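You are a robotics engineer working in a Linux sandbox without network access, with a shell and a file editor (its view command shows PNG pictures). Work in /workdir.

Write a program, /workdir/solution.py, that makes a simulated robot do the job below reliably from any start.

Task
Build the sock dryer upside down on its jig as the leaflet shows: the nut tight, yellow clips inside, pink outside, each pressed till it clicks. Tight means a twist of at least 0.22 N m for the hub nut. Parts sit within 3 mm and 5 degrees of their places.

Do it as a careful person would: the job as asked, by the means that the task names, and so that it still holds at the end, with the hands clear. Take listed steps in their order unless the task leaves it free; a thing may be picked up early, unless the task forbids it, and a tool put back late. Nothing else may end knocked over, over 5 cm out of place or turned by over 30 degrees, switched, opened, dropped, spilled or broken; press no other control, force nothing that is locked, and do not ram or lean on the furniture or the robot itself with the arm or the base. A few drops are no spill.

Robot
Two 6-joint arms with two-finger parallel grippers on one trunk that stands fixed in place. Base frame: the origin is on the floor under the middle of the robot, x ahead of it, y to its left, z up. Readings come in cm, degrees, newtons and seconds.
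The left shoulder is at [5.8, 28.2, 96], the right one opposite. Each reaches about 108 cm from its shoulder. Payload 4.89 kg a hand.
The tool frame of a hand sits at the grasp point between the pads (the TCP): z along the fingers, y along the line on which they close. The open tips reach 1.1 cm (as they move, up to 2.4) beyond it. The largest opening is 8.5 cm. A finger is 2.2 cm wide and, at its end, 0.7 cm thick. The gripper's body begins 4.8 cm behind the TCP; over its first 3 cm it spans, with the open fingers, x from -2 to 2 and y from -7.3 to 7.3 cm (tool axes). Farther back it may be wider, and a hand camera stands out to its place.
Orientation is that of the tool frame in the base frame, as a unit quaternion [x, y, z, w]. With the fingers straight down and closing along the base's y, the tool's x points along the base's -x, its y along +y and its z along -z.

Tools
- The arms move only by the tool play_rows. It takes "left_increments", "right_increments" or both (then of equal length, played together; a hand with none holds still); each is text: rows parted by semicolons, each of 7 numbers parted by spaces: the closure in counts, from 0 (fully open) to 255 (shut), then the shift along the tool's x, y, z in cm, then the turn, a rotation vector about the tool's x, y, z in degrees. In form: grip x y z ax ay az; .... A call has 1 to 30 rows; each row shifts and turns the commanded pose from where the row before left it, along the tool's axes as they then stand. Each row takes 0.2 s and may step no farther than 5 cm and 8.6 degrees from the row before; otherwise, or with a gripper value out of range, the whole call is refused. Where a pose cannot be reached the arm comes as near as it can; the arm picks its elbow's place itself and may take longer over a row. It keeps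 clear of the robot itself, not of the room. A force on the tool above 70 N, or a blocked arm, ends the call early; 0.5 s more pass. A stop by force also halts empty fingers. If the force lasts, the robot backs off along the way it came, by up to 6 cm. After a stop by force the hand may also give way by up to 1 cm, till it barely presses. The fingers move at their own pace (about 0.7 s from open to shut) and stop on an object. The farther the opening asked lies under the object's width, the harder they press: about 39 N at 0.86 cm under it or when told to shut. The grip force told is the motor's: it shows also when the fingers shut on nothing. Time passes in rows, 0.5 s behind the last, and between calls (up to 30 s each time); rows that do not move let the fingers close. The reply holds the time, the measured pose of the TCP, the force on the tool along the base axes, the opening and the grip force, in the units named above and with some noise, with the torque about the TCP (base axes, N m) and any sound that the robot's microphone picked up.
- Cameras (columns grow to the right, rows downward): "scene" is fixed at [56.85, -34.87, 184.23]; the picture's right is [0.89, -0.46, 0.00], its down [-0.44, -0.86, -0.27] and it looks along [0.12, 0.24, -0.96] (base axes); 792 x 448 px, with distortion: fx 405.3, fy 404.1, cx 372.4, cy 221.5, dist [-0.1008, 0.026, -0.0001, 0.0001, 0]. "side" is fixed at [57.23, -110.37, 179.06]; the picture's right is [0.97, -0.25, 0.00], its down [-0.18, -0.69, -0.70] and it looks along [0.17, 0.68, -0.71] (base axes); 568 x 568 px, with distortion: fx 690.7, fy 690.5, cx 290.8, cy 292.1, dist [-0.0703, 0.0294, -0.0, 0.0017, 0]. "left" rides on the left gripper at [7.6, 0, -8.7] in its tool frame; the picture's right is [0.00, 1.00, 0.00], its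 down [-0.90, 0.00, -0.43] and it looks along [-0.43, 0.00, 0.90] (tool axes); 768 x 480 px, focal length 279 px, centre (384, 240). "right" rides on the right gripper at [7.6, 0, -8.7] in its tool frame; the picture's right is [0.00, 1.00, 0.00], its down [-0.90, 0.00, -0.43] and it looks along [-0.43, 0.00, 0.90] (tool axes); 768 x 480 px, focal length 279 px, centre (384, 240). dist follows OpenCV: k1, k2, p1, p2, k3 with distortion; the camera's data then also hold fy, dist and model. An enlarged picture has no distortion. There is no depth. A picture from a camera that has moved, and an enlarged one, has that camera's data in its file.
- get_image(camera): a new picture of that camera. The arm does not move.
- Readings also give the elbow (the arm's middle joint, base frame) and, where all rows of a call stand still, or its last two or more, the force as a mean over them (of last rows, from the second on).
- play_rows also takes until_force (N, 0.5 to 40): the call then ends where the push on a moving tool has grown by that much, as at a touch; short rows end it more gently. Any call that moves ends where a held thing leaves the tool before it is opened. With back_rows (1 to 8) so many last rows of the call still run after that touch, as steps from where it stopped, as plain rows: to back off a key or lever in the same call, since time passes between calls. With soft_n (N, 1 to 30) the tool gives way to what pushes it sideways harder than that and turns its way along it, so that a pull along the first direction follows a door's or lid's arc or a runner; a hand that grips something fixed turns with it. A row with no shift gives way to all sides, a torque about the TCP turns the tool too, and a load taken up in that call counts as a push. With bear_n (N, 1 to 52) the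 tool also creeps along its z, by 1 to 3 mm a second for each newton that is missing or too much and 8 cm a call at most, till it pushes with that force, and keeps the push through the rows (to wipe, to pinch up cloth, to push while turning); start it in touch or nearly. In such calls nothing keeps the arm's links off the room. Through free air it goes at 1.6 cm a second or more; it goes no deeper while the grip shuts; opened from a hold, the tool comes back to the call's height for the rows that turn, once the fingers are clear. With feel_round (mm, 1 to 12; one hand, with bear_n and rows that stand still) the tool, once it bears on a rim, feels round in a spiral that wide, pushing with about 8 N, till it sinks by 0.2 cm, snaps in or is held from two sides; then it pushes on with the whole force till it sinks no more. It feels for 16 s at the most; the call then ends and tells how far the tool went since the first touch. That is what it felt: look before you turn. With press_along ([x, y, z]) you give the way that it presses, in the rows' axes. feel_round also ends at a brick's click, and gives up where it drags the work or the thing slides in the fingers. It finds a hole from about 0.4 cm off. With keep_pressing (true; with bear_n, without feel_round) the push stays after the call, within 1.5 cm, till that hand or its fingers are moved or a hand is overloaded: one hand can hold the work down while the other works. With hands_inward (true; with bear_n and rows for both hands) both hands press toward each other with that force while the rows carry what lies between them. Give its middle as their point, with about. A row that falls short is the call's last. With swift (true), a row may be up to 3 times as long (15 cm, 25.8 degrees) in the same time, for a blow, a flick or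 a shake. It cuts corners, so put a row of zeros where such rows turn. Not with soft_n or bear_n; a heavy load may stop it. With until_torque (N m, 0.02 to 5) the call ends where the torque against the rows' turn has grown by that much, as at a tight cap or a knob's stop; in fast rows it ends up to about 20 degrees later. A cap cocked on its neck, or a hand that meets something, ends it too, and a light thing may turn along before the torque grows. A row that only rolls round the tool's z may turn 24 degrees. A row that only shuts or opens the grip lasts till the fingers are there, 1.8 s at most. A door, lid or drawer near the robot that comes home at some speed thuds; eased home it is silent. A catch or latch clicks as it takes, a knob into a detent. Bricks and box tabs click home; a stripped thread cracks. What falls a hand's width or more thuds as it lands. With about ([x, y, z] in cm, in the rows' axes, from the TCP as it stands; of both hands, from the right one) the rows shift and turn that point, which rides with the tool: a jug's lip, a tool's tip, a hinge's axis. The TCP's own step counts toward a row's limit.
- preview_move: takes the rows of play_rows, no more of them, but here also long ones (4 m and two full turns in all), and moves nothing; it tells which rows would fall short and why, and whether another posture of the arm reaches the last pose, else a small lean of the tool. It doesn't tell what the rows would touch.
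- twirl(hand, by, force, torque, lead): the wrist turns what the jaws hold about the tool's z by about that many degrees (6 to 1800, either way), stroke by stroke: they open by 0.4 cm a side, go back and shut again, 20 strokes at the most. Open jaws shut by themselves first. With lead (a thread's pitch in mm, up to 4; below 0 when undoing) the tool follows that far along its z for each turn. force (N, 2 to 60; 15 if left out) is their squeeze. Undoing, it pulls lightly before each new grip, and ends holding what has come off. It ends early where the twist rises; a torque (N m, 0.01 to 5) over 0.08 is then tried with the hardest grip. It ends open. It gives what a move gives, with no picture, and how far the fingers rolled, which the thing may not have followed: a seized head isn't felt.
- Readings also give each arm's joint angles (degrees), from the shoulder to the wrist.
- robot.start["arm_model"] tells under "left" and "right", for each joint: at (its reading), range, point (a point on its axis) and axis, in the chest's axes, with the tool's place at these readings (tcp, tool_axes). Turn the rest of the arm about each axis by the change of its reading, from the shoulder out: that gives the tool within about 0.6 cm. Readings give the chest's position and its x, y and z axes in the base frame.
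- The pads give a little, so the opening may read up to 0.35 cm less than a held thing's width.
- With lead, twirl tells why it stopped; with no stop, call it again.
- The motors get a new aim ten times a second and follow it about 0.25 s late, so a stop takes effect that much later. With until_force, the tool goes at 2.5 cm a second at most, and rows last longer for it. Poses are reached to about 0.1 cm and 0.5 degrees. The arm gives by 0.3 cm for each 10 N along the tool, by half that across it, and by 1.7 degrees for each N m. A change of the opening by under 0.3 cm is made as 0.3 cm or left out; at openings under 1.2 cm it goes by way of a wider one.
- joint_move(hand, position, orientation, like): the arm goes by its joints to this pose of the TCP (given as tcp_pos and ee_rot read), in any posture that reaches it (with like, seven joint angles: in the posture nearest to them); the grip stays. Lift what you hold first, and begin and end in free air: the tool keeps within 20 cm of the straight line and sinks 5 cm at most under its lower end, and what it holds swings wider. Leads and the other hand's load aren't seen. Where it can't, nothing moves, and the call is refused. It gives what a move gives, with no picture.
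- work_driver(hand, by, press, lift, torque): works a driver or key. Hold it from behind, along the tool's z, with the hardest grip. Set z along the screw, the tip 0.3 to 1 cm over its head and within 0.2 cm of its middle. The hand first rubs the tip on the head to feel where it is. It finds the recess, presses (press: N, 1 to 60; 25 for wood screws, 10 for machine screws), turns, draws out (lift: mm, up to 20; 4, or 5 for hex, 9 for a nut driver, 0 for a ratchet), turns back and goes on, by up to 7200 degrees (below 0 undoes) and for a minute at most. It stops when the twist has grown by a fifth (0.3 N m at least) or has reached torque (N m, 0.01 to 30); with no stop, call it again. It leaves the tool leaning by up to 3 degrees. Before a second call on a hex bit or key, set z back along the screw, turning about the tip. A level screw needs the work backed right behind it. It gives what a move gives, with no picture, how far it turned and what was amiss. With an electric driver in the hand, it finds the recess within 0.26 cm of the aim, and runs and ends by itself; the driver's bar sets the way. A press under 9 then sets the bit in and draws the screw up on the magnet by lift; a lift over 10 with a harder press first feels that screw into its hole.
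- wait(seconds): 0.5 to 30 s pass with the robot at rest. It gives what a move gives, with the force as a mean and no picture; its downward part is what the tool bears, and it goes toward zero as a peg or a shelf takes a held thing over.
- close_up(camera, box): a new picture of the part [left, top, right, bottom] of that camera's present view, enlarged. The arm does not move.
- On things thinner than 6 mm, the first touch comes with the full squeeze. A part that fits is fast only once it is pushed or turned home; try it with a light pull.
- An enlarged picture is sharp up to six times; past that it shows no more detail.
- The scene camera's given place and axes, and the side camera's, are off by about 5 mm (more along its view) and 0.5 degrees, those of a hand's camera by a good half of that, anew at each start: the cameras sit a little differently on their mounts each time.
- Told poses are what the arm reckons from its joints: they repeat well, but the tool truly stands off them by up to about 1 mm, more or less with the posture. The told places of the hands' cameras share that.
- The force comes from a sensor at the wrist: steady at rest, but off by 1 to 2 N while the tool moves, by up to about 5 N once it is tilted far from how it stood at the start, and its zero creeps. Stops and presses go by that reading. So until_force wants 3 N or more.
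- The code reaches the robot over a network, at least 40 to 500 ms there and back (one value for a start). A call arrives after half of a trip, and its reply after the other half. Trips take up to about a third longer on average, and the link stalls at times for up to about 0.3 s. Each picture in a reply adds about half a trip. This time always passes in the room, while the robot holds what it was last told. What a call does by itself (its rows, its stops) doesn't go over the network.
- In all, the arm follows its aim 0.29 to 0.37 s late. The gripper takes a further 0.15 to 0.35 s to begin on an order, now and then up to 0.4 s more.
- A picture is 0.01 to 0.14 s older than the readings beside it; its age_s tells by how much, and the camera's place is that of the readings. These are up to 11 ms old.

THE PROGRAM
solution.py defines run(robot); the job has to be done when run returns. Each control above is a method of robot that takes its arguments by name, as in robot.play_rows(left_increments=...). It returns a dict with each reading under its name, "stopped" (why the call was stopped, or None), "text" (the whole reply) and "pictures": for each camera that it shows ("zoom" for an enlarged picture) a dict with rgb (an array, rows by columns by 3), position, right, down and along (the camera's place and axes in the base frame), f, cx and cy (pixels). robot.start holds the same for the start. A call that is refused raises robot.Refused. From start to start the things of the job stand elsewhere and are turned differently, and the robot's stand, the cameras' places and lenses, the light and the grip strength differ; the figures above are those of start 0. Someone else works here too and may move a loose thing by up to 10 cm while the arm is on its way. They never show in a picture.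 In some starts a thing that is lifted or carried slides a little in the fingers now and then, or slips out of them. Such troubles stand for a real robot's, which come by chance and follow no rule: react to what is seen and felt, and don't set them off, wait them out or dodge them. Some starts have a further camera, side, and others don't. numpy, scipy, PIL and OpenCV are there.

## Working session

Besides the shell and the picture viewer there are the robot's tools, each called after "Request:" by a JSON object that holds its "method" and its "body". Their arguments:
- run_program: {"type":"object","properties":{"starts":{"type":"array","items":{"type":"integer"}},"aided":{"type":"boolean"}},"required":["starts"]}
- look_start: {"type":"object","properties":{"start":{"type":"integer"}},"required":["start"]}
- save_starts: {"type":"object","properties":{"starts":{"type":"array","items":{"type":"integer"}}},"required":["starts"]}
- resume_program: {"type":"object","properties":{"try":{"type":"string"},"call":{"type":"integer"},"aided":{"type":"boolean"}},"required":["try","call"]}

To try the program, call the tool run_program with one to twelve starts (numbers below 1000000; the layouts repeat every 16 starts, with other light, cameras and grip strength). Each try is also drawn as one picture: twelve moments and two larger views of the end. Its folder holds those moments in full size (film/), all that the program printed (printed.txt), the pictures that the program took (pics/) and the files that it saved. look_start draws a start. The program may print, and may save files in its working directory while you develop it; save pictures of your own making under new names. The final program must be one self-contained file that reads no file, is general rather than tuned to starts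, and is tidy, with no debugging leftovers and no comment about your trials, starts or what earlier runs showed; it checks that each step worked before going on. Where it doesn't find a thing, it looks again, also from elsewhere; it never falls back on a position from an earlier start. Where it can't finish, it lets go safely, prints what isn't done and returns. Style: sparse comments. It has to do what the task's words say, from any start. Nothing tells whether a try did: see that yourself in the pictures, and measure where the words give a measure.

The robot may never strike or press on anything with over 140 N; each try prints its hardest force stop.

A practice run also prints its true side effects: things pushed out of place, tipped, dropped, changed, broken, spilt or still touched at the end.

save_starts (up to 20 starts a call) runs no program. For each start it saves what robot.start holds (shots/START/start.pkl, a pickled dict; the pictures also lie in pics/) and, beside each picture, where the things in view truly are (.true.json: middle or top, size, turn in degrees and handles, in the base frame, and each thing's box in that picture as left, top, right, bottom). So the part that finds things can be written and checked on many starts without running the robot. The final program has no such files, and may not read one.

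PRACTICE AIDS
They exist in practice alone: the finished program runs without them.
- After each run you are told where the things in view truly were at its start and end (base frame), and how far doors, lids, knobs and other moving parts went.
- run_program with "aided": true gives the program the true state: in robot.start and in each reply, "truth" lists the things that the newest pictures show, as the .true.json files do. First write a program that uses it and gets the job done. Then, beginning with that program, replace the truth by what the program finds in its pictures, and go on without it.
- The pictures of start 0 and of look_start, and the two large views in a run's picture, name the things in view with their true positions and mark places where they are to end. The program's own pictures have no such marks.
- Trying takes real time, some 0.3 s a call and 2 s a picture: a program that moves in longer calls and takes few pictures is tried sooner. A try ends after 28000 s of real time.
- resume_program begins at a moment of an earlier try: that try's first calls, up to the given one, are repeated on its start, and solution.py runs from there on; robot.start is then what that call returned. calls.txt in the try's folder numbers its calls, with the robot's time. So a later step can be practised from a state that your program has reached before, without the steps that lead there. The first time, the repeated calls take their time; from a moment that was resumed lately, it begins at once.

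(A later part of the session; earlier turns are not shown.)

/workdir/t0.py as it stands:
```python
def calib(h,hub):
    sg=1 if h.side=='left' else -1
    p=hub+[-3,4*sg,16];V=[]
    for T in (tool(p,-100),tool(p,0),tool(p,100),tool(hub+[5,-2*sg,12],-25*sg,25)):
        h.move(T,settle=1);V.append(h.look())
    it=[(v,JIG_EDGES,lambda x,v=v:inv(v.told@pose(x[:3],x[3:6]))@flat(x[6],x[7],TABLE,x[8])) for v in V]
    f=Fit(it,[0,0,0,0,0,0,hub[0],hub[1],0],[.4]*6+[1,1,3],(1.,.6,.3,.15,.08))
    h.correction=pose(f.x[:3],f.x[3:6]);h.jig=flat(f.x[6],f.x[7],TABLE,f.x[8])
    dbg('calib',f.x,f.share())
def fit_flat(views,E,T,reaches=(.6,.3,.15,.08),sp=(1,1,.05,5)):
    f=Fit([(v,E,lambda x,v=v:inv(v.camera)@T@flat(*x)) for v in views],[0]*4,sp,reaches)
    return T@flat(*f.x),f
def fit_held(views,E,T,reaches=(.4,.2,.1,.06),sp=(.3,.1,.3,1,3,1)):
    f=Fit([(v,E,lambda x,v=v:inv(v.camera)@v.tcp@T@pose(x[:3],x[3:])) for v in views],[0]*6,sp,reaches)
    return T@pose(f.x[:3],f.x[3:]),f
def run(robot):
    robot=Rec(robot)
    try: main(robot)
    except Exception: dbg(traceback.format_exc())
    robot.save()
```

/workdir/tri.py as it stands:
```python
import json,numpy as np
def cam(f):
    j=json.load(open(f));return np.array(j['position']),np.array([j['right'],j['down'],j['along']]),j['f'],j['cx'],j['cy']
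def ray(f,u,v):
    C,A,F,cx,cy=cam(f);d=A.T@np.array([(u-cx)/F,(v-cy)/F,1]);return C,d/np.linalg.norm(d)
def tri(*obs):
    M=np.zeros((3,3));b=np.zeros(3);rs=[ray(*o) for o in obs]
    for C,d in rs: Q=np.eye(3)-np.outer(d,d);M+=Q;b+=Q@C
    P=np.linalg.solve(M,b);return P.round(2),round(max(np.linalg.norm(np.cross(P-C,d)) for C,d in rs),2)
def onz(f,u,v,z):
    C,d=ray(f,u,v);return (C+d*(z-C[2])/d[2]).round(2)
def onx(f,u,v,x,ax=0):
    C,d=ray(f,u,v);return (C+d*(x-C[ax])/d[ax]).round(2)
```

View /workdir/v/a.png

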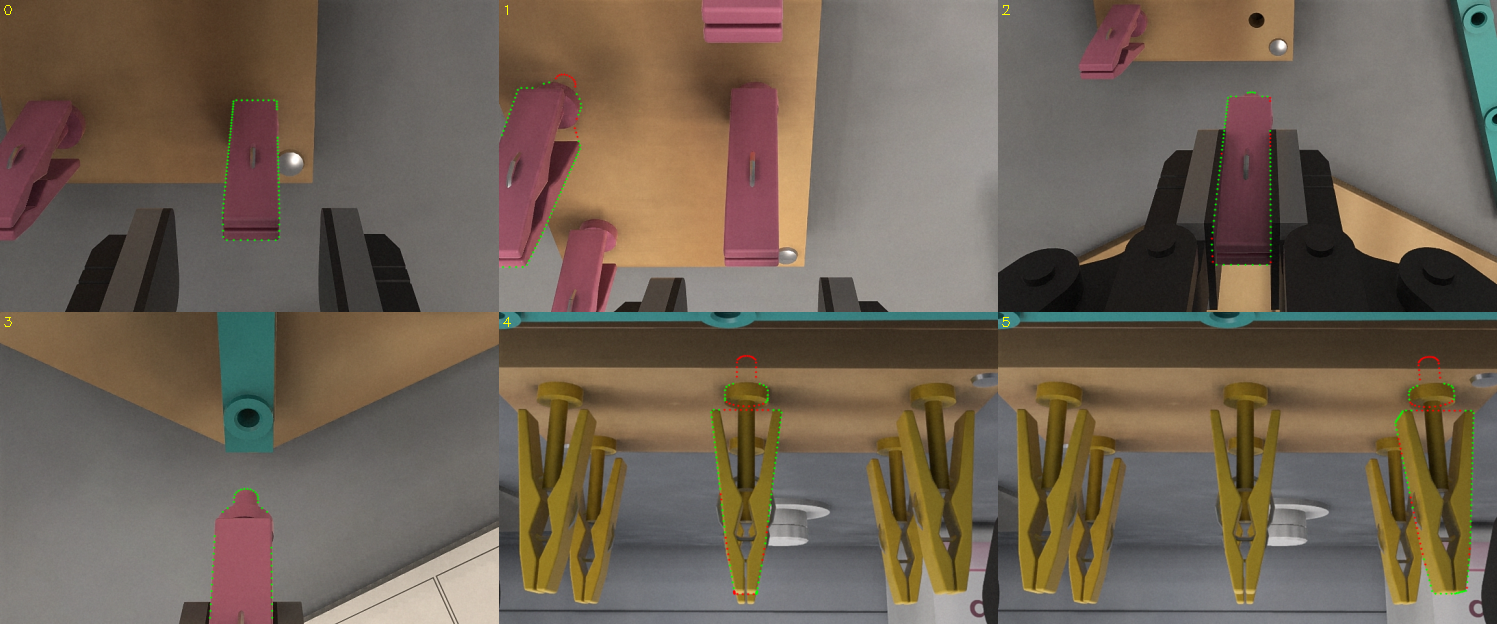

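```bash
cd /workdir; ls -la . src runs; wc -l src/*.py t0.py t1.py dev.py; cat src/a_core.py
```

```text
.:
total 96
drwxr-xr-x  8 agent agent  4096 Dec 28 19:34 .
drwxr-xr-x 22 root  root   4096 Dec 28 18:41 ..
-rw-r--r--  1 agent agent  1536 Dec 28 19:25 cal0.py
-rw-r--r--  1 agent agent  2472 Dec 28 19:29 dev.py
-rw-r--r--  1 agent agent  2247 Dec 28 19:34 fitclip.py
-rw-r--r--  1 agent agent  1415 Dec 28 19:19 kin0.py
-rw-r--r--  1 agent agent  2457 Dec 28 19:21 lib0.py
-rw-r--r--  1 agent agent   752 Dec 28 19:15 mont.py
drwxr-xr-x  2 agent agent  4096 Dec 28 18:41 pics
drwxr-xr-x  8 agent agent  4096 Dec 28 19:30 runs
drwxr-xr-x 18 agent agent  4096 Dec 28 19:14 shots
-rw-r--r--  1 agent agent   386 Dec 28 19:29 show.py
-rw-r--r--  1 agent agent 22954 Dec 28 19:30 solution.py
drwxr-xr-x  2 agent agent  4096 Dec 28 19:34 src
drwxr-xr-x  3 agent agent  4096 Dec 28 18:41 start0
-rw-r--r--  1 agent agent  1017 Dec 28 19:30 t0.py
-rw-r--r--  1 agent agent  2073 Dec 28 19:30 t1.py
-rw-r--r--  1 agent agent   657 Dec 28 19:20 tri.py
drwxr-xr-x  2 agent agent  4096 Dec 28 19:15 v

runs:
total 32
drwxr-xr-x 8 agent agent 4096 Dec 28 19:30 .
drwxr-xr-x 8 agent agent 4096 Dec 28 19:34 ..
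drwxr-xr-x 4 agent agent 4096 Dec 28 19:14 002_start0
drwxr-xr-x 4 agent agent 4096 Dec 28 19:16 003_start4
drwxr-xr-x 4 agent agent 4096 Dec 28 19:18 004_start0
drwxr-xr-x 4 agent agent 4096 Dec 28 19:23 005_start4
drwxr-xr-x 4 agent agent 4096 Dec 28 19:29 006_start4
drwxr-xr-x 4 agent agent 4096 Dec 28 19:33 007_start4

src:
total 36
drwxr-xr-x 2 agent agent  4096 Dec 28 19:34 .
drwxr-xr-x 8 agent agent  4096 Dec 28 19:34 ..
-rw-r--r-- 1 agent agent 12230 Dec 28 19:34 a_core.py
-rw-r--r-- 1 agent agent  2422 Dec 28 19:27 b_parts.py
-rw-r--r-- 1 agent agent  5844 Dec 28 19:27 c_hand.py
-rw-r--r-- 1 agent agent  1361 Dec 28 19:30 dev_rec.py
  284 src/a_core.py
   57 src/b_parts.py
  128 src/c_hand.py
   23 src/dev_rec.py
   20 t0.py
   41 t1.py
   40 dev.py
  593 total
"""Builds the sock dryer on its jig: six arms, the hub nut, the yellow clips, the pink clips.

Lengths are in cm and angles in degrees. A pose is a 4x4 matrix in the base frame.
"""
import cv2
import numpy as np
from scipy.spatial import ConvexHull
from scipy.spatial.transform import Rotation

UP = np.array([0.0, 0.0, 1.0])


# ---------------------------------------------------------------- poses

def rot(vector):
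    return cv2.Rodrigues(np.radians(np.asarray(vector, float)))[0]


def pose(position=(0, 0, 0), turn=(0, 0, 0)):
    T = np.eye(4)
    T[:3, :3] = rot(turn) if np.ndim(turn) == 1 else turn
    T[:3, 3] = position
    return T


def flat(x, y, z, yaw=0.0):
    return pose((x, y, z), (0, 0, yaw))


def inv(T):
    return pose(-T[:3, :3].T @ T[:3, 3], T[:3, :3].T)


def apply(T, points):
    return np.asarray(points, float) @ T[:3, :3].T + T[:3, 3]


def shifted(T, step):
    return pose(T[:3, 3] + step, T[:3, :3])


def raised(T, height):
    return shifted(T, height * UP)


def turn_between(A, B):
    """Rotation vector from A to B in A's axes."""
    return Rotation.from_matrix(A[:3, :3].T @ B[:3, :3]).as_rotvec(degrees=True)


def distance(A, B):
    return float(np.linalg.norm(A[:3, 3] - B[:3, 3]))


def yaw_of(T):
    return float(np.degrees(np.arctan2(T[1, 0], T[0, 0])))


def lean_of(T):
    return float(np.degrees(np.arccos(np.clip(T[2, 2], -1, 1))))


def wrap(angle):
    return (angle + 180.0) % 360.0 - 180.0


def heading(yaw):
    return np.array([np.cos(np.radians(yaw)), np.sin(np.radians(yaw)), 0.0])


def tool(position, yaw=0.0, tilt=0.0, roll=0.0):
    """Fingers down, the camera looking along yaw; tilt swings the fingertips that way."""
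    turn = rot((0, 0, yaw)) @ rot((roll, 0, 0)) @ rot((0, -tilt, 0)) @ np.diag([-1.0, 1.0, -1.0])
    return pose(position, turn)


# ---------------------------------------------------------------- pictures

class View:
    """A picture with its camera; `told` is the camera's pose as the robot gives it."""

    def __init__(self, picture, correction=None, tcp=None):
        self.rgb = np.asarray(picture["rgb"], np.float32)
        self.smooth = cv2.GaussianBlur(self.rgb, (0, 0), 0.8)
        axes = np.array([picture["right"], picture["down"], picture["along"]], float).T
        self.told = pose(picture["position"], Rotation.from_matrix(axes).as_matrix())
        self.camera = self.told if correction is None else self.told @ correction
        self.tcp = tcp
        self.focal = np.array([picture["f"], picture.get("fy", picture["f"])], float)
        self.centre = np.array([picture["cx"], picture["cy"]], float) - 0.5
        self.dist = picture.get("dist")
        self.size = np.array(self.rgb.shape[1::-1])

    def pixels(self, local):
        """Pixels of points given in the camera's frame."""
        xy = local[..., :2] / np.maximum(local[..., 2:], 0.5)
        if self.dist is not None:
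            k1, k2, p1, p2, k3 = self.dist
            x, y = xy[..., 0], xy[..., 1]
            r2 = np.minimum(x * x + y * y, 2.0)
            gain = 1 + r2 * (k1 + r2 * (k2 + r2 * k3))
            xy = np.stack([x * gain + 2 * p1 * x * y + p2 * (r2 + 2 * x * x),
                           y * gain + p1 * (r2 + 2 * y * y) + 2 * p2 * x * y], -1)
        return xy * self.focal + self.centre

    def project(self, points):
        return self.pixels(apply(inv(self.camera), points))

    def inside(self, uv, margin=0):
        return np.all((uv >= margin) & (uv <= self.size - 1 - margin), -1)

    def sample(self, uv):
        grid = np.asarray(uv, np.float32)
        rows = grid.reshape(-1, grid.shape[-2], 2)
        values = cv2.remap(self.smooth, rows[..., 0], rows[..., 1], cv2.INTER_LINEAR,
                           borderMode=cv2.BORDER_REPLICATE)
        return values.reshape(grid.shape[:-1] + (3,))


# Colour weights that fall across an edge, from a part's face outward.
LIGHT = (0.33, 0.34, 0.33)
TEAL = (-1.0, 0.5, 0.5)
WOOD = (1.0, 0.0, -1.0)
YELLOW = (0.25, 0.25, -1.0)
PINK = (0.45, -1.0, 0.35)


class Edges:
    """Sample points along a part's edges, in the part's frame.

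    A point counts where the face `front` looks toward the camera and the face `back` away.
    """

    def __init__(self):
        self.rows = []

    def line(self, a, b, outward, colour, front=None, back=None, spacing=0.25, tag=0):
        a, b = np.array(a, float), np.array(b, float)
        length = np.linalg.norm(b - a)
        count = max(2, int(length / spacing + 0.37))
        for share in (np.arange(count) + 0.5) / count:
            self.point(a + share * (b - a), (b - a) / length, outward, colour, front, back, tag)

    def point(self, at, tangent, outward, colour, front=None, back=None, tag=0):
        faces = [np.zeros(3) if face is None else face for face in (front, back)]
        self.rows.append(np.concatenate([at, tangent, outward, colour, *faces, [tag]]))

    def circle(self, centre, radius, colour, sign=1, count=24, tag=0):
        for angle in np.arange(count) * 360.0 / count:
            out = heading(angle)
            self.point(centre + radius * out, heading(angle + 90), sign * out, colour, tag=tag)

    def wall(self, a, b, out, depth, colour, spacing=0.25, tag=0):
        """The rim a-b of a top face and the foot of the wall below it."""
        a, b, out = np.array(a, float), np.array(b, float), np.array(out, float)
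        self.line(a, b, out, colour, back=out, spacing=spacing, tag=tag)
        self.line(a, b, out, LIGHT, front=out, spacing=spacing, tag=tag)
        if depth:
            self.line(a - depth * UP, b - depth * UP, out, colour, front=out, spacing=2 * spacing, tag=tag)

    def table(self):
        return np.array(self.rows)


def find_edges(view, local, edges, reach):
    """Searches across each edge point, `local` being the part's pose in the camera's frame.

    Returns the rows of the points in view, the pixels found, the normals and the contrasts.
    """
    turn = local[:3, :3]
    points = apply(local, edges[:, 0:3])
    uv = view.pixels(points)
    front = np.sum(edges[:, 12:15] @ turn.T * points, 1)
    back = np.sum(edges[:, 15:18] @ turn.T * points, 1)
    rows = np.flatnonzero(view.inside(uv, 4) & (front <= 0) & (back >= 0) & (points[:, 2] > 2))
    if not len(rows):
        return rows, np.zeros((0, 2)), np.zeros((0, 2)), np.zeros(0)
    edges, points, uv = edges[rows], points[rows], uv[rows]
    along = view.pixels(points + 0.01 * edges[:, 3:6] @ turn.T) - uv
    along /= np.linalg.norm(along, axis=1, keepdims=True) + 1e-9
    normal = along[:, ::-1] * [1, -1]
    out = view.pixels(points + 0.01 * edges[:, 6:9] @ turn.T) - uv
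    normal *= np.where(np.sum(normal * out, 1) < 0, -1, 1)[:, None]

    scale = view.focal[0] / np.median(points[:, 2])
    span = float(np.clip(reach * scale, 2.0, 70.0))
    offsets = np.arange(-np.ceil(span) - 2, np.ceil(span) + 2.25, 0.5)
    line = uv[:, None] + offsets[None, :, None] * normal[:, None]
    spread = np.clip(0.04 * scale, 0.7, 3.0)
    colours = sum(view.sample(line + k * spread * along[:, None]) for k in (-2, -1, 0, 1, 2)) / 5
    profile = np.einsum("nkc,nc->nk", colours, edges[:, 9:12])
    fall = profile[:, :-4] - profile[:, 4:]
    offsets = offsets[2:-2]
    peak = (fall[:, 1:-1] >= fall[:, :-2]) & (fall[:, 1:-1] > fall[:, 2:])
    best = np.argmax(peak * fall[:, 1:-1] * np.exp(-0.7 * (offsets[1:-1] / span) ** 2), 1) + 1
    index = np.arange(len(rows))
    low, top, high = fall[index, best - 1], fall[index, best], fall[index, best + 1]
    fine = np.clip(0.25 * (high - low) / np.maximum(2 * top - low - high, 1e-6), -0.5, 0.5)
    found = uv + (offsets[best] + fine)[:, None] * normal
    return rows, found, normal, top * peak[index, best - 1]


class Fit:
    """Fits parameters to edges. Each item is (view, edges, x -> the part's pose in that camera)."""

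    def __init__(self, items, start, spread, reaches=(0.5, 0.25, 0.12, 0.06)):
        start, spread = np.array(start, float), np.array(spread, float)
        self.items, self.x = items, start.copy()
        for reach in reaches:
            self.match(reach)
            for step in range(5):
                errors = self.errors(self.x)
                slopes = np.stack([(self.errors(self.x + 1e-3 * unit) - errors) / 1e-3
                                   for unit in np.eye(len(start))], 1)
                limit = np.maximum(0.6, self.scales * reach * 0.6 ** (step + 1))
                weights = self.weights / (1 + (errors / limit) ** 2) ** 2 / np.maximum(limit, 1.0) ** 2
                normal = slopes.T @ (slopes * weights[:, None]) + np.diag(spread ** -2.0)
                pull = slopes.T @ (weights * errors) + (self.x - start) / spread ** 2
                self.x = self.x - np.linalg.solve(normal, pull)
        self.residuals = self.errors(self.x)
        self.good = (self.weights > 0) & (np.abs(self.residuals) < np.maximum(0.8, 0.025 * self.scales))
        self.sigma = np.sqrt(np.diag(np.linalg.inv(normal)))

    def match(self, reach):
        self.matches, weights, scales, tags, owners = [], [], [], [], []
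        for number, (view, edges, place) in enumerate(self.items):
            local = place(self.x)
            rows, found, normal, contrast = find_edges(view, local, edges, reach)
            self.matches.append((edges[rows, :3], found, normal))
            weights.append(np.clip(contrast / 12.0, 0, 1) ** 2 * (contrast > 2.5))
            scales.append(view.focal[0] / apply(local, edges[rows, :3])[:, 2])
            tags.append(edges[rows, 18])
            owners.append(np.full(len(rows), number))
        self.weights, self.scales = np.concatenate(weights), np.concatenate(scales)
        self.tags, self.owners = np.concatenate(tags), np.concatenate(owners)

    def errors(self, x):
        return np.concatenate([np.sum((view.pixels(apply(place(x), points)) - found) * normal, 1)
                               for (view, _, place), (points, found, normal) in zip(self.items, self.matches)])

    def share(self, *tags):
        """The share of the points in view (with one of these tags) that lie on an edge."""
        chosen = np.isin(self.tags, tags) if tags else np.ones(len(self.tags), bool)
        return float(self.good[chosen].mean()) if chosen.sum() >= 4 else 0.0


class Solid:
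    """A part of one colour, made of convex pieces, for fitting its outline from any side."""

    def __init__(self, *pieces, spacing=0.15):
        self.planes, rows = [], []
        for number, corners in enumerate(pieces):
            hull = ConvexHull(corners)
            self.planes.append(hull.equations)
            for face, neighbours in enumerate(hull.neighbors):
                for corner, other in enumerate(neighbours):
                    front, back = hull.equations[face, :3], hull.equations[other, :3]
                    if front @ back < 0.9999:
                        edges = Edges()
                        a, b = hull.points[np.delete(hull.simplices[face], corner)]
                        edges.line(a, b, front + back, (0, 0, 0), front, back, spacing, tag=number)
                        rows += edges.rows
        self.table = np.array(rows)

    def outline(self, local, colour):
        """The edge points on the outline, `local` being the part's pose in the camera's frame."""
        eye = inv(local)[:3, 3]
        rays = self.table[:, :3] - eye
        keep = (np.sum(self.table[:, 12:15] * rays, 1) < 0) & (np.sum(self.table[:, 15:18] * rays, 1) > 0)
        table, rays = self.table[keep], rays[keep]
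        keep = np.ones(len(table), bool)
        for number, planes in enumerate(self.planes):
            slope = rays @ planes[:, :3].T
            cross = (0.05 - planes[:, :3] @ eye - planes[:, 3]) / np.where(slope == 0, 1e-9, slope)
            covered = np.where(slope < 0, cross, -np.inf).max(1) < np.where(slope >= 0, cross, np.inf).min(1)
            keep &= ~covered | (table[:, 18] == number)
        table = table[keep]
        table[:, 9:12], table[:, 12:18] = colour, 0
        return table


def rings(*levels, count=12):
    """Corners of a round piece from (radius, height) pairs."""
    return [radius * heading(360.0 * (k + 0.5) / count) + height * UP for radius, height in levels for k in range(count)]
```

```bash
cd /workdir; cat src/b_parts.py src/c_hand.py src/dev_rec.py t0.py t1.py
```

```text
# ---------------------------------------------------------------- the parts

TABLE = 74.0

# Jig: origin on the table under the hub's stud, x along the hook.
PLATE_HALF, PLATE_TOP, RIB_TOP = 15.4, 0.8, 1.6
HUB_RADIUS, HUB_TOP, STUD_TOP = 3.6, 2.72, 4.07
PIN_CIRCLE = 2.3
SPOKES = (30, 90, 150, -150, -90, -30)

# Arm: origin under its pin hole, x toward the sockets.
ARM_START, ARM_END, ARM_HALF, ARM_TOP, COLLAR_TOP = -0.75, 13.75, 0.7, 1.2, 1.4
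ARM_MIDDLE = (ARM_START + ARM_END) / 2
SOCKET_AT = {"yellow": 6.85, "pink": 12.5}

# Nut: origin under its middle.
NUT_RADIUS, NUT_FLANGE, KNOB_RADIUS, NUT_TOP = 3.3, 0.4, 1.8, 2.4

# Clip: origin at the peg's tip, z toward the jaws, y across its flat faces.
CLIP_HALF, PEG_LENGTH, CLIP_TOP = 0.65, 1.0, 6.8
CLIP_OUTLINE = ((1.0, 1.8), (0.7, 4.6), (0.25, CLIP_TOP))
CLIP_COLOURS = {"yellow": YELLOW, "pink": PINK}

OUTLINE, SLOT, RIB, PIN, END, HOLE, BORE = range(1, 8)


def jig_edges():
    edges = Edges()
    for spoke in SPOKES:
        out, side = heading(spoke - 30), heading(spoke + 60)
        middle = PLATE_HALF * out + PLATE_TOP * UP
        edges.wall(middle - 7.3 * side, middle + 7.3 * side, out, 0, WOOD, spacing=0.6, tag=OUTLINE)
        out, side = heading(spoke), heading(spoke + 90)
        for sign in (1, -1):
            slot, rib = 0.8 * sign * side + HUB_TOP * UP, 0.68 * sign * side + RIB_TOP * UP
            edges.line(slot + 1.6 * out, slot + 3.3 * out, -sign * side, LIGHT, spacing=0.15, tag=SLOT)
            edges.line(rib + 5 * out, rib + 14 * out, sign * side, LIGHT, spacing=0.8, tag=RIB)
        edges.circle(PIN_CIRCLE * out + 2.64 * UP, 0.3, LIGHT, count=8, tag=PIN)
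    edges.circle(3.97 * UP, 0.8, LIGHT, count=16, tag=PIN)
    return edges.table()


def arm_edges(start=ARM_START, end=ARM_END, half=ARM_HALF, top=ARM_TOP, hole=0.325, s1=6.85, s2=12.5, bore=0.31, bz=1.3):
    edges = Edges()
    for sign in (1, -1):
        edges.wall((start + 0.1, sign * half, top), (end - 0.1, sign * half, top), (0, sign, 0), top, TEAL, tag=OUTLINE)
    for x, sign in ((start, -1), (end, 1)):
        edges.wall((x, -0.6, top), (x, 0.6, top), (sign, 0, 0), top, TEAL, spacing=0.1, tag=END)
    edges.circle(top * UP, hole, LIGHT, sign=-1, count=20, tag=HOLE)
    for x in (s1, s2):
        edges.circle(np.array([x, 0, bz]), bore, LIGHT, sign=-1, count=20, tag=BORE)
    return edges.table()


JIG_EDGES, ARM_EDGES = jig_edges(), arm_edges()


# ---------------------------------------------------------------- the robot

SHOULDER_X, SHOULDER_Y, SHOULDER_Z = 6.0, 42.0, 96.0
ARM_LENGTH, WRIST_SIDE, WRIST_AHEAD, HAND_LENGTH = 81.7, 13.4, 10.0, 24.22
ROLL_LIMIT = 168.0
FINGER_REACH, FINGER_HALF = 2.4, 1.1
SHUT = 0.0


def posture(side, T):
    """The reach left over, the last joint's angle and the wrist's points for a tool pose."""
    sign = 1 if side == "left" else -1
    shoulder = np.array([SHOULDER_X, sign * SHOULDER_Y, SHOULDER_Z])
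    wrist = T[:3, 3] - HAND_LENGTH * T[:3, 2] - shoulder
    azimuth = np.arctan2(wrist[1], wrist[0]) + sign * np.arcsin(WRIST_SIDE / max(np.hypot(*wrist[:2]), 20))
    across = np.array([-np.sin(azimuth), np.cos(azimuth), 0.0])
    z = T[:3, 2]
    ahead = np.array([-z[2] * across[1], z[2] * across[0], z[0] * across[1] - z[1] * across[0]])
    ahead /= np.linalg.norm(ahead)
    inner = wrist - WRIST_AHEAD * ahead
    outer = inner + sign * WRIST_SIDE * across
    roll = np.degrees(np.arctan2(T[:3, 1] @ ahead, -T[:3, 0] @ ahead))
    return ARM_LENGTH - np.linalg.norm(outer), roll, (inner + shoulder, outer + shoulder)


def reaches(side, T, spare=0.5):
    left_over, roll, _ = posture(side, T)
    return left_over > spare and abs(roll) < ROLL_LIMIT


def within_reach(side, T, spare=0.5):
    """The pose, drawn toward the shoulder as far as is needed."""
    for _ in range(6):
        left_over, _, (_, outer) = posture(side, T)
        if left_over >= spare:
            break
        inward = np.array([SHOULDER_X, SHOULDER_Y if side == "left" else -SHOULDER_Y, outer[2]]) - outer
        T = shifted(T, (spare - left_over + 0.05) * inward / np.linalg.norm(inward))
    return T


class Hand:
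    def __init__(self, robot, side):
        self.robot, self.side = robot, side
        self.opening = 8.5
        self.correction = np.eye(4)
        self.mounts = []
        self.read(robot.start)

    def read(self, reply):
        self.pose = pose(reply[self.side + "_tcp_pos"],
                         Rotation.from_quat(reply[self.side + "_ee_rot"]).as_matrix())
        self.force = np.array(reply[self.side + "_wrist_force"], float)
        self.torque = np.array(reply[self.side + "_ft_torque"], float)
        self.width = reply[self.side + "_gripper_width"]
        self.squeeze = reply[self.side + "_grasp_force"]
        self.stopped, self.text = reply.get("stopped"), reply["text"]
        return reply

    def play(self, poses, **options):
        """Goes through the poses, one row each. Returns False if the move was stopped."""
        counts = int(round(np.clip(255 * (1 - self.opening / 8.53), 0, 255)))
        rows, last = [], self.pose
        for T in poses:
            step = np.concatenate([apply(inv(last), T[:3, 3]), turn_between(last, T)])
            rows.append(" ".join([str(counts)] + [f"{value:.4f}" for value in step]))
            last = T
        for first in range(0, len(rows), 30):
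            self.read(self.robot.play_rows(**{self.side + "_increments": ";".join(rows[first:first + 30])}, **options))
            if self.stopped:
                return False
        return True

    def line(self, start, goal, step=4.0):
        """Poses along a straight line; the last joint turns the way that its range allows."""
        swing = np.cross(start[:3, 2], goal[:3, 2])
        swing *= np.degrees(np.arccos(np.clip(start[:3, 2] @ goal[:3, 2], -1, 1))) / max(np.linalg.norm(swing), 1e-9)
        roll_from, roll_to = posture(self.side, start)[1], posture(self.side, goal)[1]

        def between(share):
            T = pose(start[:3, 3] + share * (goal[:3, 3] - start[:3, 3]), rot(share * swing) @ start[:3, :3])
            missing = roll_from + share * (roll_to - roll_from) - posture(self.side, T)[1]
            return T @ pose(turn=(0, 0, missing))

        count = max(1, int(np.ceil(distance(start, goal) / step)))
        while True:
            poses = [between((k + 1) / count) for k in range(count - 1)] + [goal]
            turns = [np.linalg.norm(turn_between(a, b)) for a, b in zip([start] + poses, poses)]
            if max(turns) < 8.3 and abs(roll_to - roll_from) < 30 * count:
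                return poses
            count = max(count + 1, int(sum(turns) / 8.3))

    def move(self, *goals, step=4.0, settle=0, **options):
        poses, last = [], self.pose
        for goal in goals:
            poses += self.line(last, goal, step)
            last = goal
        return self.play(poses + [last] * settle, **options)

    def set_opening(self, opening):
        self.opening = opening
        self.play([self.pose] * 2)

    def look(self, at=None, size=None):
        """A picture from the hand's camera; with `at`, enlarged to about `size` cm around that point."""
        if at is None:
            picture = self.robot.get_image(camera=self.side)["pictures"][self.side]
        else:
            local = apply(inv(self.camera()), at)
            half = np.clip(0.5 * size * self.focal / local[2] * np.array([1.6, 1.0]), (64, 40), (384, 240))
            middle = np.clip(self.centre + self.focal * local[:2] / local[2], half, 2 * self.centre - half)
            box = [int(v) for v in np.concatenate([middle - half, middle + half])]
            picture = self.robot.close_up(camera=self.side, box=box)["pictures"]["zoom"]
        view = View(picture, self.correction)
        if at is None:
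            self.focal, self.centre = view.focal[0], view.centre + 0.5
        self.mounts.append(inv(self.pose) @ view.told)
        view.tcp = self.pose = view.told @ inv(self.mount())
        return view

    def mount(self):
        turn = Rotation.from_matrix([T[:3, :3] for T in self.mounts]).mean().as_matrix()
        return pose(np.median([T[:3, 3] for T in self.mounts], 0), turn)

    def camera(self):
        return self.pose @ self.mount() @ self.correction

import pickle, time, traceback
np.set_printoptions(suppress=True, linewidth=200, precision=3)
_log = open('log.txt', 'w')
def dbg(*a):
    _log.write(' '.join(str(round(float(v), 3)) if isinstance(v, (float, np.floating)) else str(v) for v in a) + '\n'); _log.flush()
class Rec:
    def __init__(s, robot):
        s._r = robot; s.start = robot.start; s.Refused = robot.Refused; s.log = []; s.n = 0
    def __getattr__(s, n):
        f = getattr(s._r, n)
        def g(**k):
            r = f(**k); s.n += 1
            s.log.append((n, k, {a: b for a, b in r.items()}))
            if 'truth' in r: s.truth = r['truth']
            extra = [l for l in r['text'].split('\n') if not l.startswith(('left_', 'right_', 'chest', 't: ', 'taken', 'truth')) and 'joints allow' not in l and 'times; it has' not in l]
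            h = 'left' if 'left_increments' in k or k.get('hand') == 'left' else 'right'
            if 't' in r:
                dbg('   #%d' % s.n, n[:5], h[0], 't', r['t'], r[h + '_tcp_pos'], 'F', r[h + '_wrist_force'], 'M', r[h + '_ft_torque'], 'w', r[h + '_gripper_width'], r[h + '_grasp_force'], {a: b for a, b in k.items() if 'incr' not in a and a != 'hand'} or '', extra or '')
            else: dbg('   #%d' % s.n, n, k.get('camera'))
            return r
        return g
    def save(s): pickle.dump((s.start, s.log), open('log.pkl', 'wb'))
def calib(h,hub):
    sg=1 if h.side=='left' else -1
    p=hub+[-3,4*sg,16];V=[]
    for T in (tool(p,-100),tool(p,0),tool(p,100),tool(hub+[5,-2*sg,12],-25*sg,25)):
        h.move(T,settle=1);V.append(h.look())
    it=[(v,JIG_EDGES,lambda x,v=v:inv(v.told@pose(x[:3],x[3:6]))@flat(x[6],x[7],TABLE,x[8])) for v in V]
    f=Fit(it,[0,0,0,0,0,0,hub[0],hub[1],0],[.4]*6+[1,1,3],(1.,.6,.3,.15,.08))
    h.correction=pose(f.x[:3],f.x[3:6]);h.jig=flat(f.x[6],f.x[7],TABLE,f.x[8])
    dbg('calib',f.x,f.share())
def fit_flat(views,E,T,reaches=(.6,.3,.15,.08),sp=(1,1,.05,5)):
    f=Fit([(v,E,lambda x,v=v:inv(v.camera)@T@flat(*x)) for v in views],[0]*4,sp,reaches)
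    return T@flat(*f.x),f
def fit_held(views,E,T,reaches=(.4,.2,.1,.06),sp=(.3,.1,.3,1,3,1)):
    f=Fit([(v,E,lambda x,v=v:inv(v.camera)@v.tcp@T@pose(x[:3],x[3:])) for v in views],[0]*6,sp,reaches)
    return T@pose(f.x[:3],f.x[3:]),f
def run(robot):
    robot=Rec(robot)
    try: main(robot)
    except Exception: dbg(traceback.format_exc())
    robot.save()
def main(robot):
    R=Hand(robot,'right');L=Hand(robot,'left')
    R.correction=pose([0.387,0.389,-0.013],[0.28,0.057,0.113]);R.jig=flat(78.204,0.982,74,0.131)
    R.opening=2.8
    R.move(raised(R.pose,8));R.look()
    for d in ([0,.04,0],[0,-.04,0],[.04,0,0],[-.04,0,0]):
        for k in range(5): R.move(shifted(R.pose,d))
    robot.wait(seconds=3)
    for (cx,cy),spoke,tilt,sock in (((80,-25),-150,0,12.5),((80,-30.5),-30,22,12.5)):
        C=flat(cx,cy,74.6,-90)
        G=tool((0,0,5.8),0 if tilt else 180,tilt)
        if tilt: C=flat(cx,cy,74.6,90)
        R.opening=2.8
        R.move(raised(R.pose,3),raised(C@G,12),raised(C@G,4),settle=1)
        R.look();R.look(apply(C,[0,0,3.4]),8)
        R.move(C@G,until_force=5)
        R.look(apply(C,[0,0,3.4]),8)
        R.set_opening(0);held=inv(R.pose)@C
        R.look(apply(C,[0,0,3.4]),8)
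        R.move(raised(R.pose,2),step=.5)
        R.move(raised(R.pose,7),settle=1)
        R.look(apply(R.pose@held,[0,0,3.4]),8)
        seat=R.jig@flat(0,0,0,spoke)@flat(PIN_CIRCLE,0,RIB_TOP)
        def sk(A): return A@flat(sock,0,COLLAR_TOP,0)
        R.move(raised(sk(seat)@inv(held),9),raised(sk(seat)@inv(held),3),settle=2)
        v=R.look();z=R.look(apply(sk(seat),[0,0,2]),8)
        A,f=fit_flat([v,z],ARM_EDGES,seat);dbg('placed',f.x,[round(f.share(t),2) for t in(OUTLINE,END,HOLE,BORE)])
        goal=sk(A)@inv(held)
        R.move(raised(goal,1),settle=1);R.move(raised(goal,.6),settle=1);R.move(raised(goal,.3),settle=1);dbg('err',R.pose[:3,3]-goal[:3,3])
        R.look(apply(sk(seat),[0,0,2]),8)
        R.move(raised(goal,-1.2),step=.15,until_force=4);dbg('err',R.pose[:3,3]-goal[:3,3])
        R.look(apply(sk(seat),[0,0,2]),8)
        for k in range(12):
            R.move(raised(R.pose,-.15));dbg('err',R.pose[:3,3]-goal[:3,3])
            if R.force[2]>45: break
        R.look(apply(sk(seat),[0,0,2]),8)
        R.move(raised(R.pose,.15*k))
        R.set_opening(2.6)
        R.move(raised(R.pose,5),settle=1)
        v=R.look();z=R.look(apply(sk(seat),[0,0,3]),8)
        R.move(raised(R.pose,4))
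```

```bash
cd /workdir; cat dev.py show.py mont.py fitclip.py; ls shots/0 shots/0/pics; cat shots/0/pics/000_scene.true.json | head -c 3000
```

```text
import pickle,sys,glob
import numpy as np,cv2
def load(*names):
    g={}
    for n in names: exec(compile(open(f'/workdir/src/{n}.py').read(),n,'exec'),g)
    return g
def draw(fit,k=None,x=None,zoom=1,crop=None):
    from types import SimpleNamespace
    ims={};o=0
    for (view,edges,place),(pts,found,normal) in zip(fit.items,fit.matches):
        if id(view) not in ims: ims[id(view)]=cv2.resize(np.ascontiguousarray(view.rgb[...,::-1].astype('u1')),None,fx=zoom,fy=zoom,interpolation=cv2.INTER_CUBIC)
        im=ims[id(view)];T=place(fit.x);uv=view.pixels(pts@T[:3,:3].T+T[:3,3])
        for i,p in enumerate(uv):
            c=(0,255,0) if fit.good[o+i] else (0,0,255)
            cv2.circle(im,tuple(np.round(((p+.5)*zoom-.5)*16).astype(int)),16,c,-1,cv2.LINE_AA,4)
        o+=len(uv)
    return list(ims.values())
np.set_printoptions(suppress=True,linewidth=160)
def shapefit(G,mk,model,names,x,spread,fixed=(),its=4,reach=(.15,.08)):
    Fit,find_edges,apply=G['Fit'],G['find_edges'],G['apply']
    x0=np.array(x,float);x=x0.copy();spread=np.array(spread,float);names=dict(names)
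    for it in range(its):
        E0=model(**names);items=mk(E0);rc=reach[min(it,len(reach)-1)]
        rows=[find_edges(v,p(x),E0,rc) for v,_,p in items]
        def err(x,E): return np.concatenate([np.sum((v.pixels(apply(p(x),E[r[0],:3]))-r[1])*r[2],1) for (v,_,p),r in zip(items,rows)])
        sc=np.concatenate([v.focal[0]/apply(p(x),E0[r[0],:3])[:,2] for (v,_,p),r in zip(items,rows)])
        for k in range(4):
            E=model(**names);e0=err(x,E)
            J=[(err(x+1e-3*u,E)-e0)/1e-3 for u in np.eye(len(x))]+[(err(x,model(**{**names,n:names[n]+1e-5}))-e0)/1e-5 for n in names]
            lim=np.maximum(.6,sc*rc*.6**(k+1))
            J=np.array(J).T;w=np.concatenate([r[3]>5 for r in rows])/(1+(e0/lim)**2)**2/np.maximum(lim,1)**2*4
            pr=np.r_[spread**-2,[1e10 if n in fixed else 1 for n in names]]
            d=-np.linalg.solve(J.T@(J*w[:,None])+np.diag(pr),J.T@(w*e0)+np.r_[(x-x0)/spread**2,np.zeros(len(names))]);x=x+d[:len(x)]
            for n,dd in zip(names,d[len(x):]):names[n]+=dd
    f=Fit(mk(model(**names)),x,spread,(.06,))
    return x,{k:round(float(v),3) for k,v in names.items()},f
def lastrun(): return sorted(glob.glob('/workdir/runs/*'))[-1]
def pics(run=None):
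    start,log=pickle.load(open((run or lastrun())+'/log.pkl','rb'))
    return {i+1:list(r['pictures'].values())[0] for i,(n,k,r) in enumerate(log) if r.get('pictures')}
from dev import *
from mont import mont
run=sys.argv[1] if sys.argv[1]!='-' else lastrun()
if not run.startswith('/'): run=glob.glob('/workdir/runs/'+run+'*')[0]
P=pics(run);ims=[]
for a in sys.argv[4:]:
    im=np.ascontiguousarray(P[int(a)]['rgb'][...,::-1]);cv2.putText(im,a,(5,30),0,1,(0,255,255),2);ims.append(im)
mont(ims,'v/a.png',int(sys.argv[2]),float(sys.argv[3]),label=False)
import sys,cv2,numpy as np
def mont(files,out,cols=2,scale=1.0,label=True):
    ims=[cv2.imread(f) if isinstance(f,str) else f for f in files]
    ims=[cv2.resize(i,None,fx=scale,fy=scale,interpolation=cv2.INTER_AREA if scale<1 else cv2.INTER_CUBIC) for i in ims]
    h=max(i.shape[0] for i in ims); w=max(i.shape[1] for i in ims)
    rows=(len(ims)+cols-1)//cols
    M=np.zeros((rows*h,cols*w,3),np.uint8)
    for k,i in enumerate(ims):
        r,c=divmod(k,cols); M[r*h:r*h+i.shape[0],c*w:c*w+i.shape[1]]=i
        if label: cv2.putText(M,files[k][-32:] if isinstance(files[k],str) else str(k),(c*w+3,r*h+14),0,0.45,(0,255,255),1)
    cv2.imwrite(out,M)
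if __name__=='__main__':
    mont(sys.argv[4:],sys.argv[1],int(sys.argv[2]),float(sys.argv[3]))
from dev import *
G=load('a_core','b_parts');globals().update(G)
from mont import mont
from tri import *
import json
def prism(w0=1.,z0=1.8,wk=.68,zk=4.9,wt=.24,zt=6.8,hw=.6):
    return [(sx*w,sy*hw,z) for w,z in((w0,z0),(wk,zk),(wt,zt)) for sx in(1,-1) for sy in(1,-1)]
P=pics(glob.glob('runs/007*')[0])
corr=pose([0.387,0.389,-0.013],[0.28,0.057,0.113])
def V4(n):
    j=json.load(open(f'runs/004_start0/pics/{n}_zoom.json'));j['rgb']=cv2.imread(f'runs/004_start0/pics/{n}_zoom.png')[...,::-1];return View(j)
items=[(View(P[26],corr),flat(80,-25,74.6,90),PINK),(View(P[64],corr),flat(80,-30.5,74.6,90),PINK),(View(P[64],corr),flat(85.6,-30.5,74.6,90),PINK),(View(P[98],corr),flat(90.9,-6.5,76.1,-29),PINK),(View(P[33],corr),flat(80.03,-25,83.55,90),PINK),(View(P[74],corr),flat(91,-6.45,80,-30),PINK),(V4('028'),flat(80,22.4,74.6,90),YELLOW),(V4('028'),flat(80,27.9,74.6,90),YELLOW),(V4('028'),flat(80,16.9,74.6,90),YELLOW)]
from scipy.optimize import minimize
def ev(p,show=False):
    S=Solid(prism(*p[:7]),rings((p[7],1.0),(p[7],1.3)),rings((p[8]-.08,0),(p[8],.08),(p[8],1.)));tot=[];ims=[]
    for v,T,c in items:
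        E=S.outline(inv(v.camera)@T,c)
        f=Fit([(v,E,lambda x:inv(v.camera)@T@pose(x[:3],x[3:]))],[0]*6,[.2,.2,.1,1,1,1],(.3,.12,.06))
        tot.append(np.mean(np.minimum(np.abs(f.residuals/f.scales),.04)))
        if show: print(f.x.round(3),f.sigma.round(3),[round(f.share(t),2) for t in(0,1,2)]);ims.append(draw(f)[0])
    if show: mont([ims[i] for i in(0,2,4,5,6,7)],'v/a.png',3,.65)
    return np.mean(tot)
p=np.array([1.,1.8,.68,4.9,.24,6.8,.6,.65,.3]);best=ev(p)
for st in(1,1,.5,.25):
  for i,d in enumerate([.03,.05,.03,.3,.03,.05,.02,.03,.02]):
    for s in(1,-1):
      while True:
        q=p.copy();q[i]+=s*d*st;e=ev(q)
        if e<best-1e-5:p,best=q,e
        else:break
print(p,best);ev(p,True)
a,b='runs/002_start0/pics/001_zoom.json','runs/002_start0/pics/002_zoom.json'
for x,y in(((325,24),(205,17)),((590,305),(470,286)),((390,437),(256,559)),((190,202),(46,268))):print(tri((a,*x),(b,*y)))
f='start0/pics/000_left.json'
print('table',onz(f,384,156,74),onz(f,614,158,74),onz(f,540,345,74),'wall foot',onz(f,503,150,0),onz(f,535,10,0))
print('table r',onz('start0/pics/000_right.json',384,177,74))
shots/0:
pics
start.pkl

shots/0/pics:
000_left.json
000_left.png
000_left.true.json
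000_right.json
000_right.png
000_right.true.json
000_scene.json
000_scene.png
000_scene.true.json
000_side.json
000_side.png
000_side.true.json
{"time_s": 0.0, "things": [{"name": "dryer arm", "centre": [75.4, 22.4, 74.7], "size": [14.5, 1.4, 1.4], "yaw": -89.0, "tilt": 0, "foot_top_z": [74.0, 75.4], "box": [326, 107, 353, 148]}, {"name": "dryer arm", "centre": [66.2, -28.5, 74.7], "size": [14.5, 1.4, 1.4], "yaw": -68.0, "tilt": 0, "foot_top_z": [74.0, 75.4], "box": [371, 274, 416, 313]}, {"name": "dryer arm", "centre": [67.7, 7.2, 74.7], "size": [14.5, 1.4, 1.4], "yaw": 31.0, "tilt": 0, "foot_top_z": [74.0, 75.4], "box": [323, 158, 355, 202]}, {"name": "dryer arm", "centre": [68.7, -53.1, 74.7], "size": [14.5, 1.4, 1.4], "yaw": -155.0, "tilt": 0, "foot_top_z": [74.0, 75.4], "box": [428, 348, 466, 398]}, {"name": "dryer arm", "centre": [70.3, 21.4, 74.7], "size": [14.5, 1.4, 1.4], "yaw": 101.0, "tilt": 0, "foot_top_z": [74.0, 75.4], "box": [309, 118, 342, 156]}, {"name": "dryer arm", "centre": [74.7, -36.7, 74.7], "size": [14.5, 1.4, 1.4], "yaw": -98.0, "tilt": 0, "foot_top_z": [74.0, 75.4], "box": [423, 279, 449, 333]}, {"name": "hub nut", "centre": [108.1, 24.8, 75.2], "size": [6.6, 6.6, 2.4], "yaw": 168.0, "tilt": 0, "foot_top_z": [74.0, 76.4], "box": [419, 70, 440, 88]}, {"name": "yellow sock clip", "centre": [80.0, 28.0, 78.0], "size": [2.0, 1.3, 6.8], "yaw": -90.0, "tilt": 0, "foot_top_z": [74.6, 81.4], "box": [341, 93, 347, 107]}, {"name": "yellow sock clip", "centre": [80.0, 22.5, 78.0], "size": [2.0, 1.3, 6.8], "yaw": -90.0, "tilt": 0, "foot_top_z": [74.6, 81.4], "box": [349, 107, 356, 121]}, {"name": "yellow sock clip", "centre": [80.0, 17.0, 78.0], "size": [2.0, 1.3, 6.8], "yaw": -90.0, "tilt": 0, "foot_top_z": [74.6, 81.4], "box": [357, 122, 364, 136]}, {"name":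 "yellow sock clip", "centre": [85.6, 28.0, 78.0], "size": [2.0, 1.3, 6.8], "yaw": -90.0, "tilt": 0, "foot_top_z": [74.6, 81.4], "box": [358, 85, 364, 99]}, {"name": "yellow sock clip", "centre": [85.6, 22.5, 78.0], "size": [2.0, 1.3, 6.8], "yaw": -90.0, "tilt": 0, "foot_top_z": [74.6, 81.4], "box": [366, 99, 372, 113]}, {"name": "yellow sock clip", "centre": [85.6, 17.0, 78.0], "size": [2.0, 1.3, 6.8], "yaw": -90.0, "tilt": 0, "foot_top_z": [74.6, 81.4], "box": [374, 114, 381, 128]}, {"name": "pink sock clip", "centre": [80.0, -35.0, 78.0], "size": [2.0, 1.3, 6.8], "yaw": -90.0, "tilt": 0, "foot_top_z": [74.6, 81.4], "box": [448, 286, 457, 294]}, {"name": "pink sock clip", "centre": [80.0, -40.5, 78.0], "size": [2.0, 1.3, 6.8], "yaw": -90.0, "tilt": 0, "foot_top_z": [74.6, 81.4], "box": [458, 304, 468, 312]}, {"name": "pink sock clip", "centre": [80.0, -46.0, 78.0], "size": [2.0, 1.3, 6.8], "yaw": -90.0, "tilt": 0, "foot_top_z": [74.6, 81.4], "box": [469, 323, 480, 331]}]}
```

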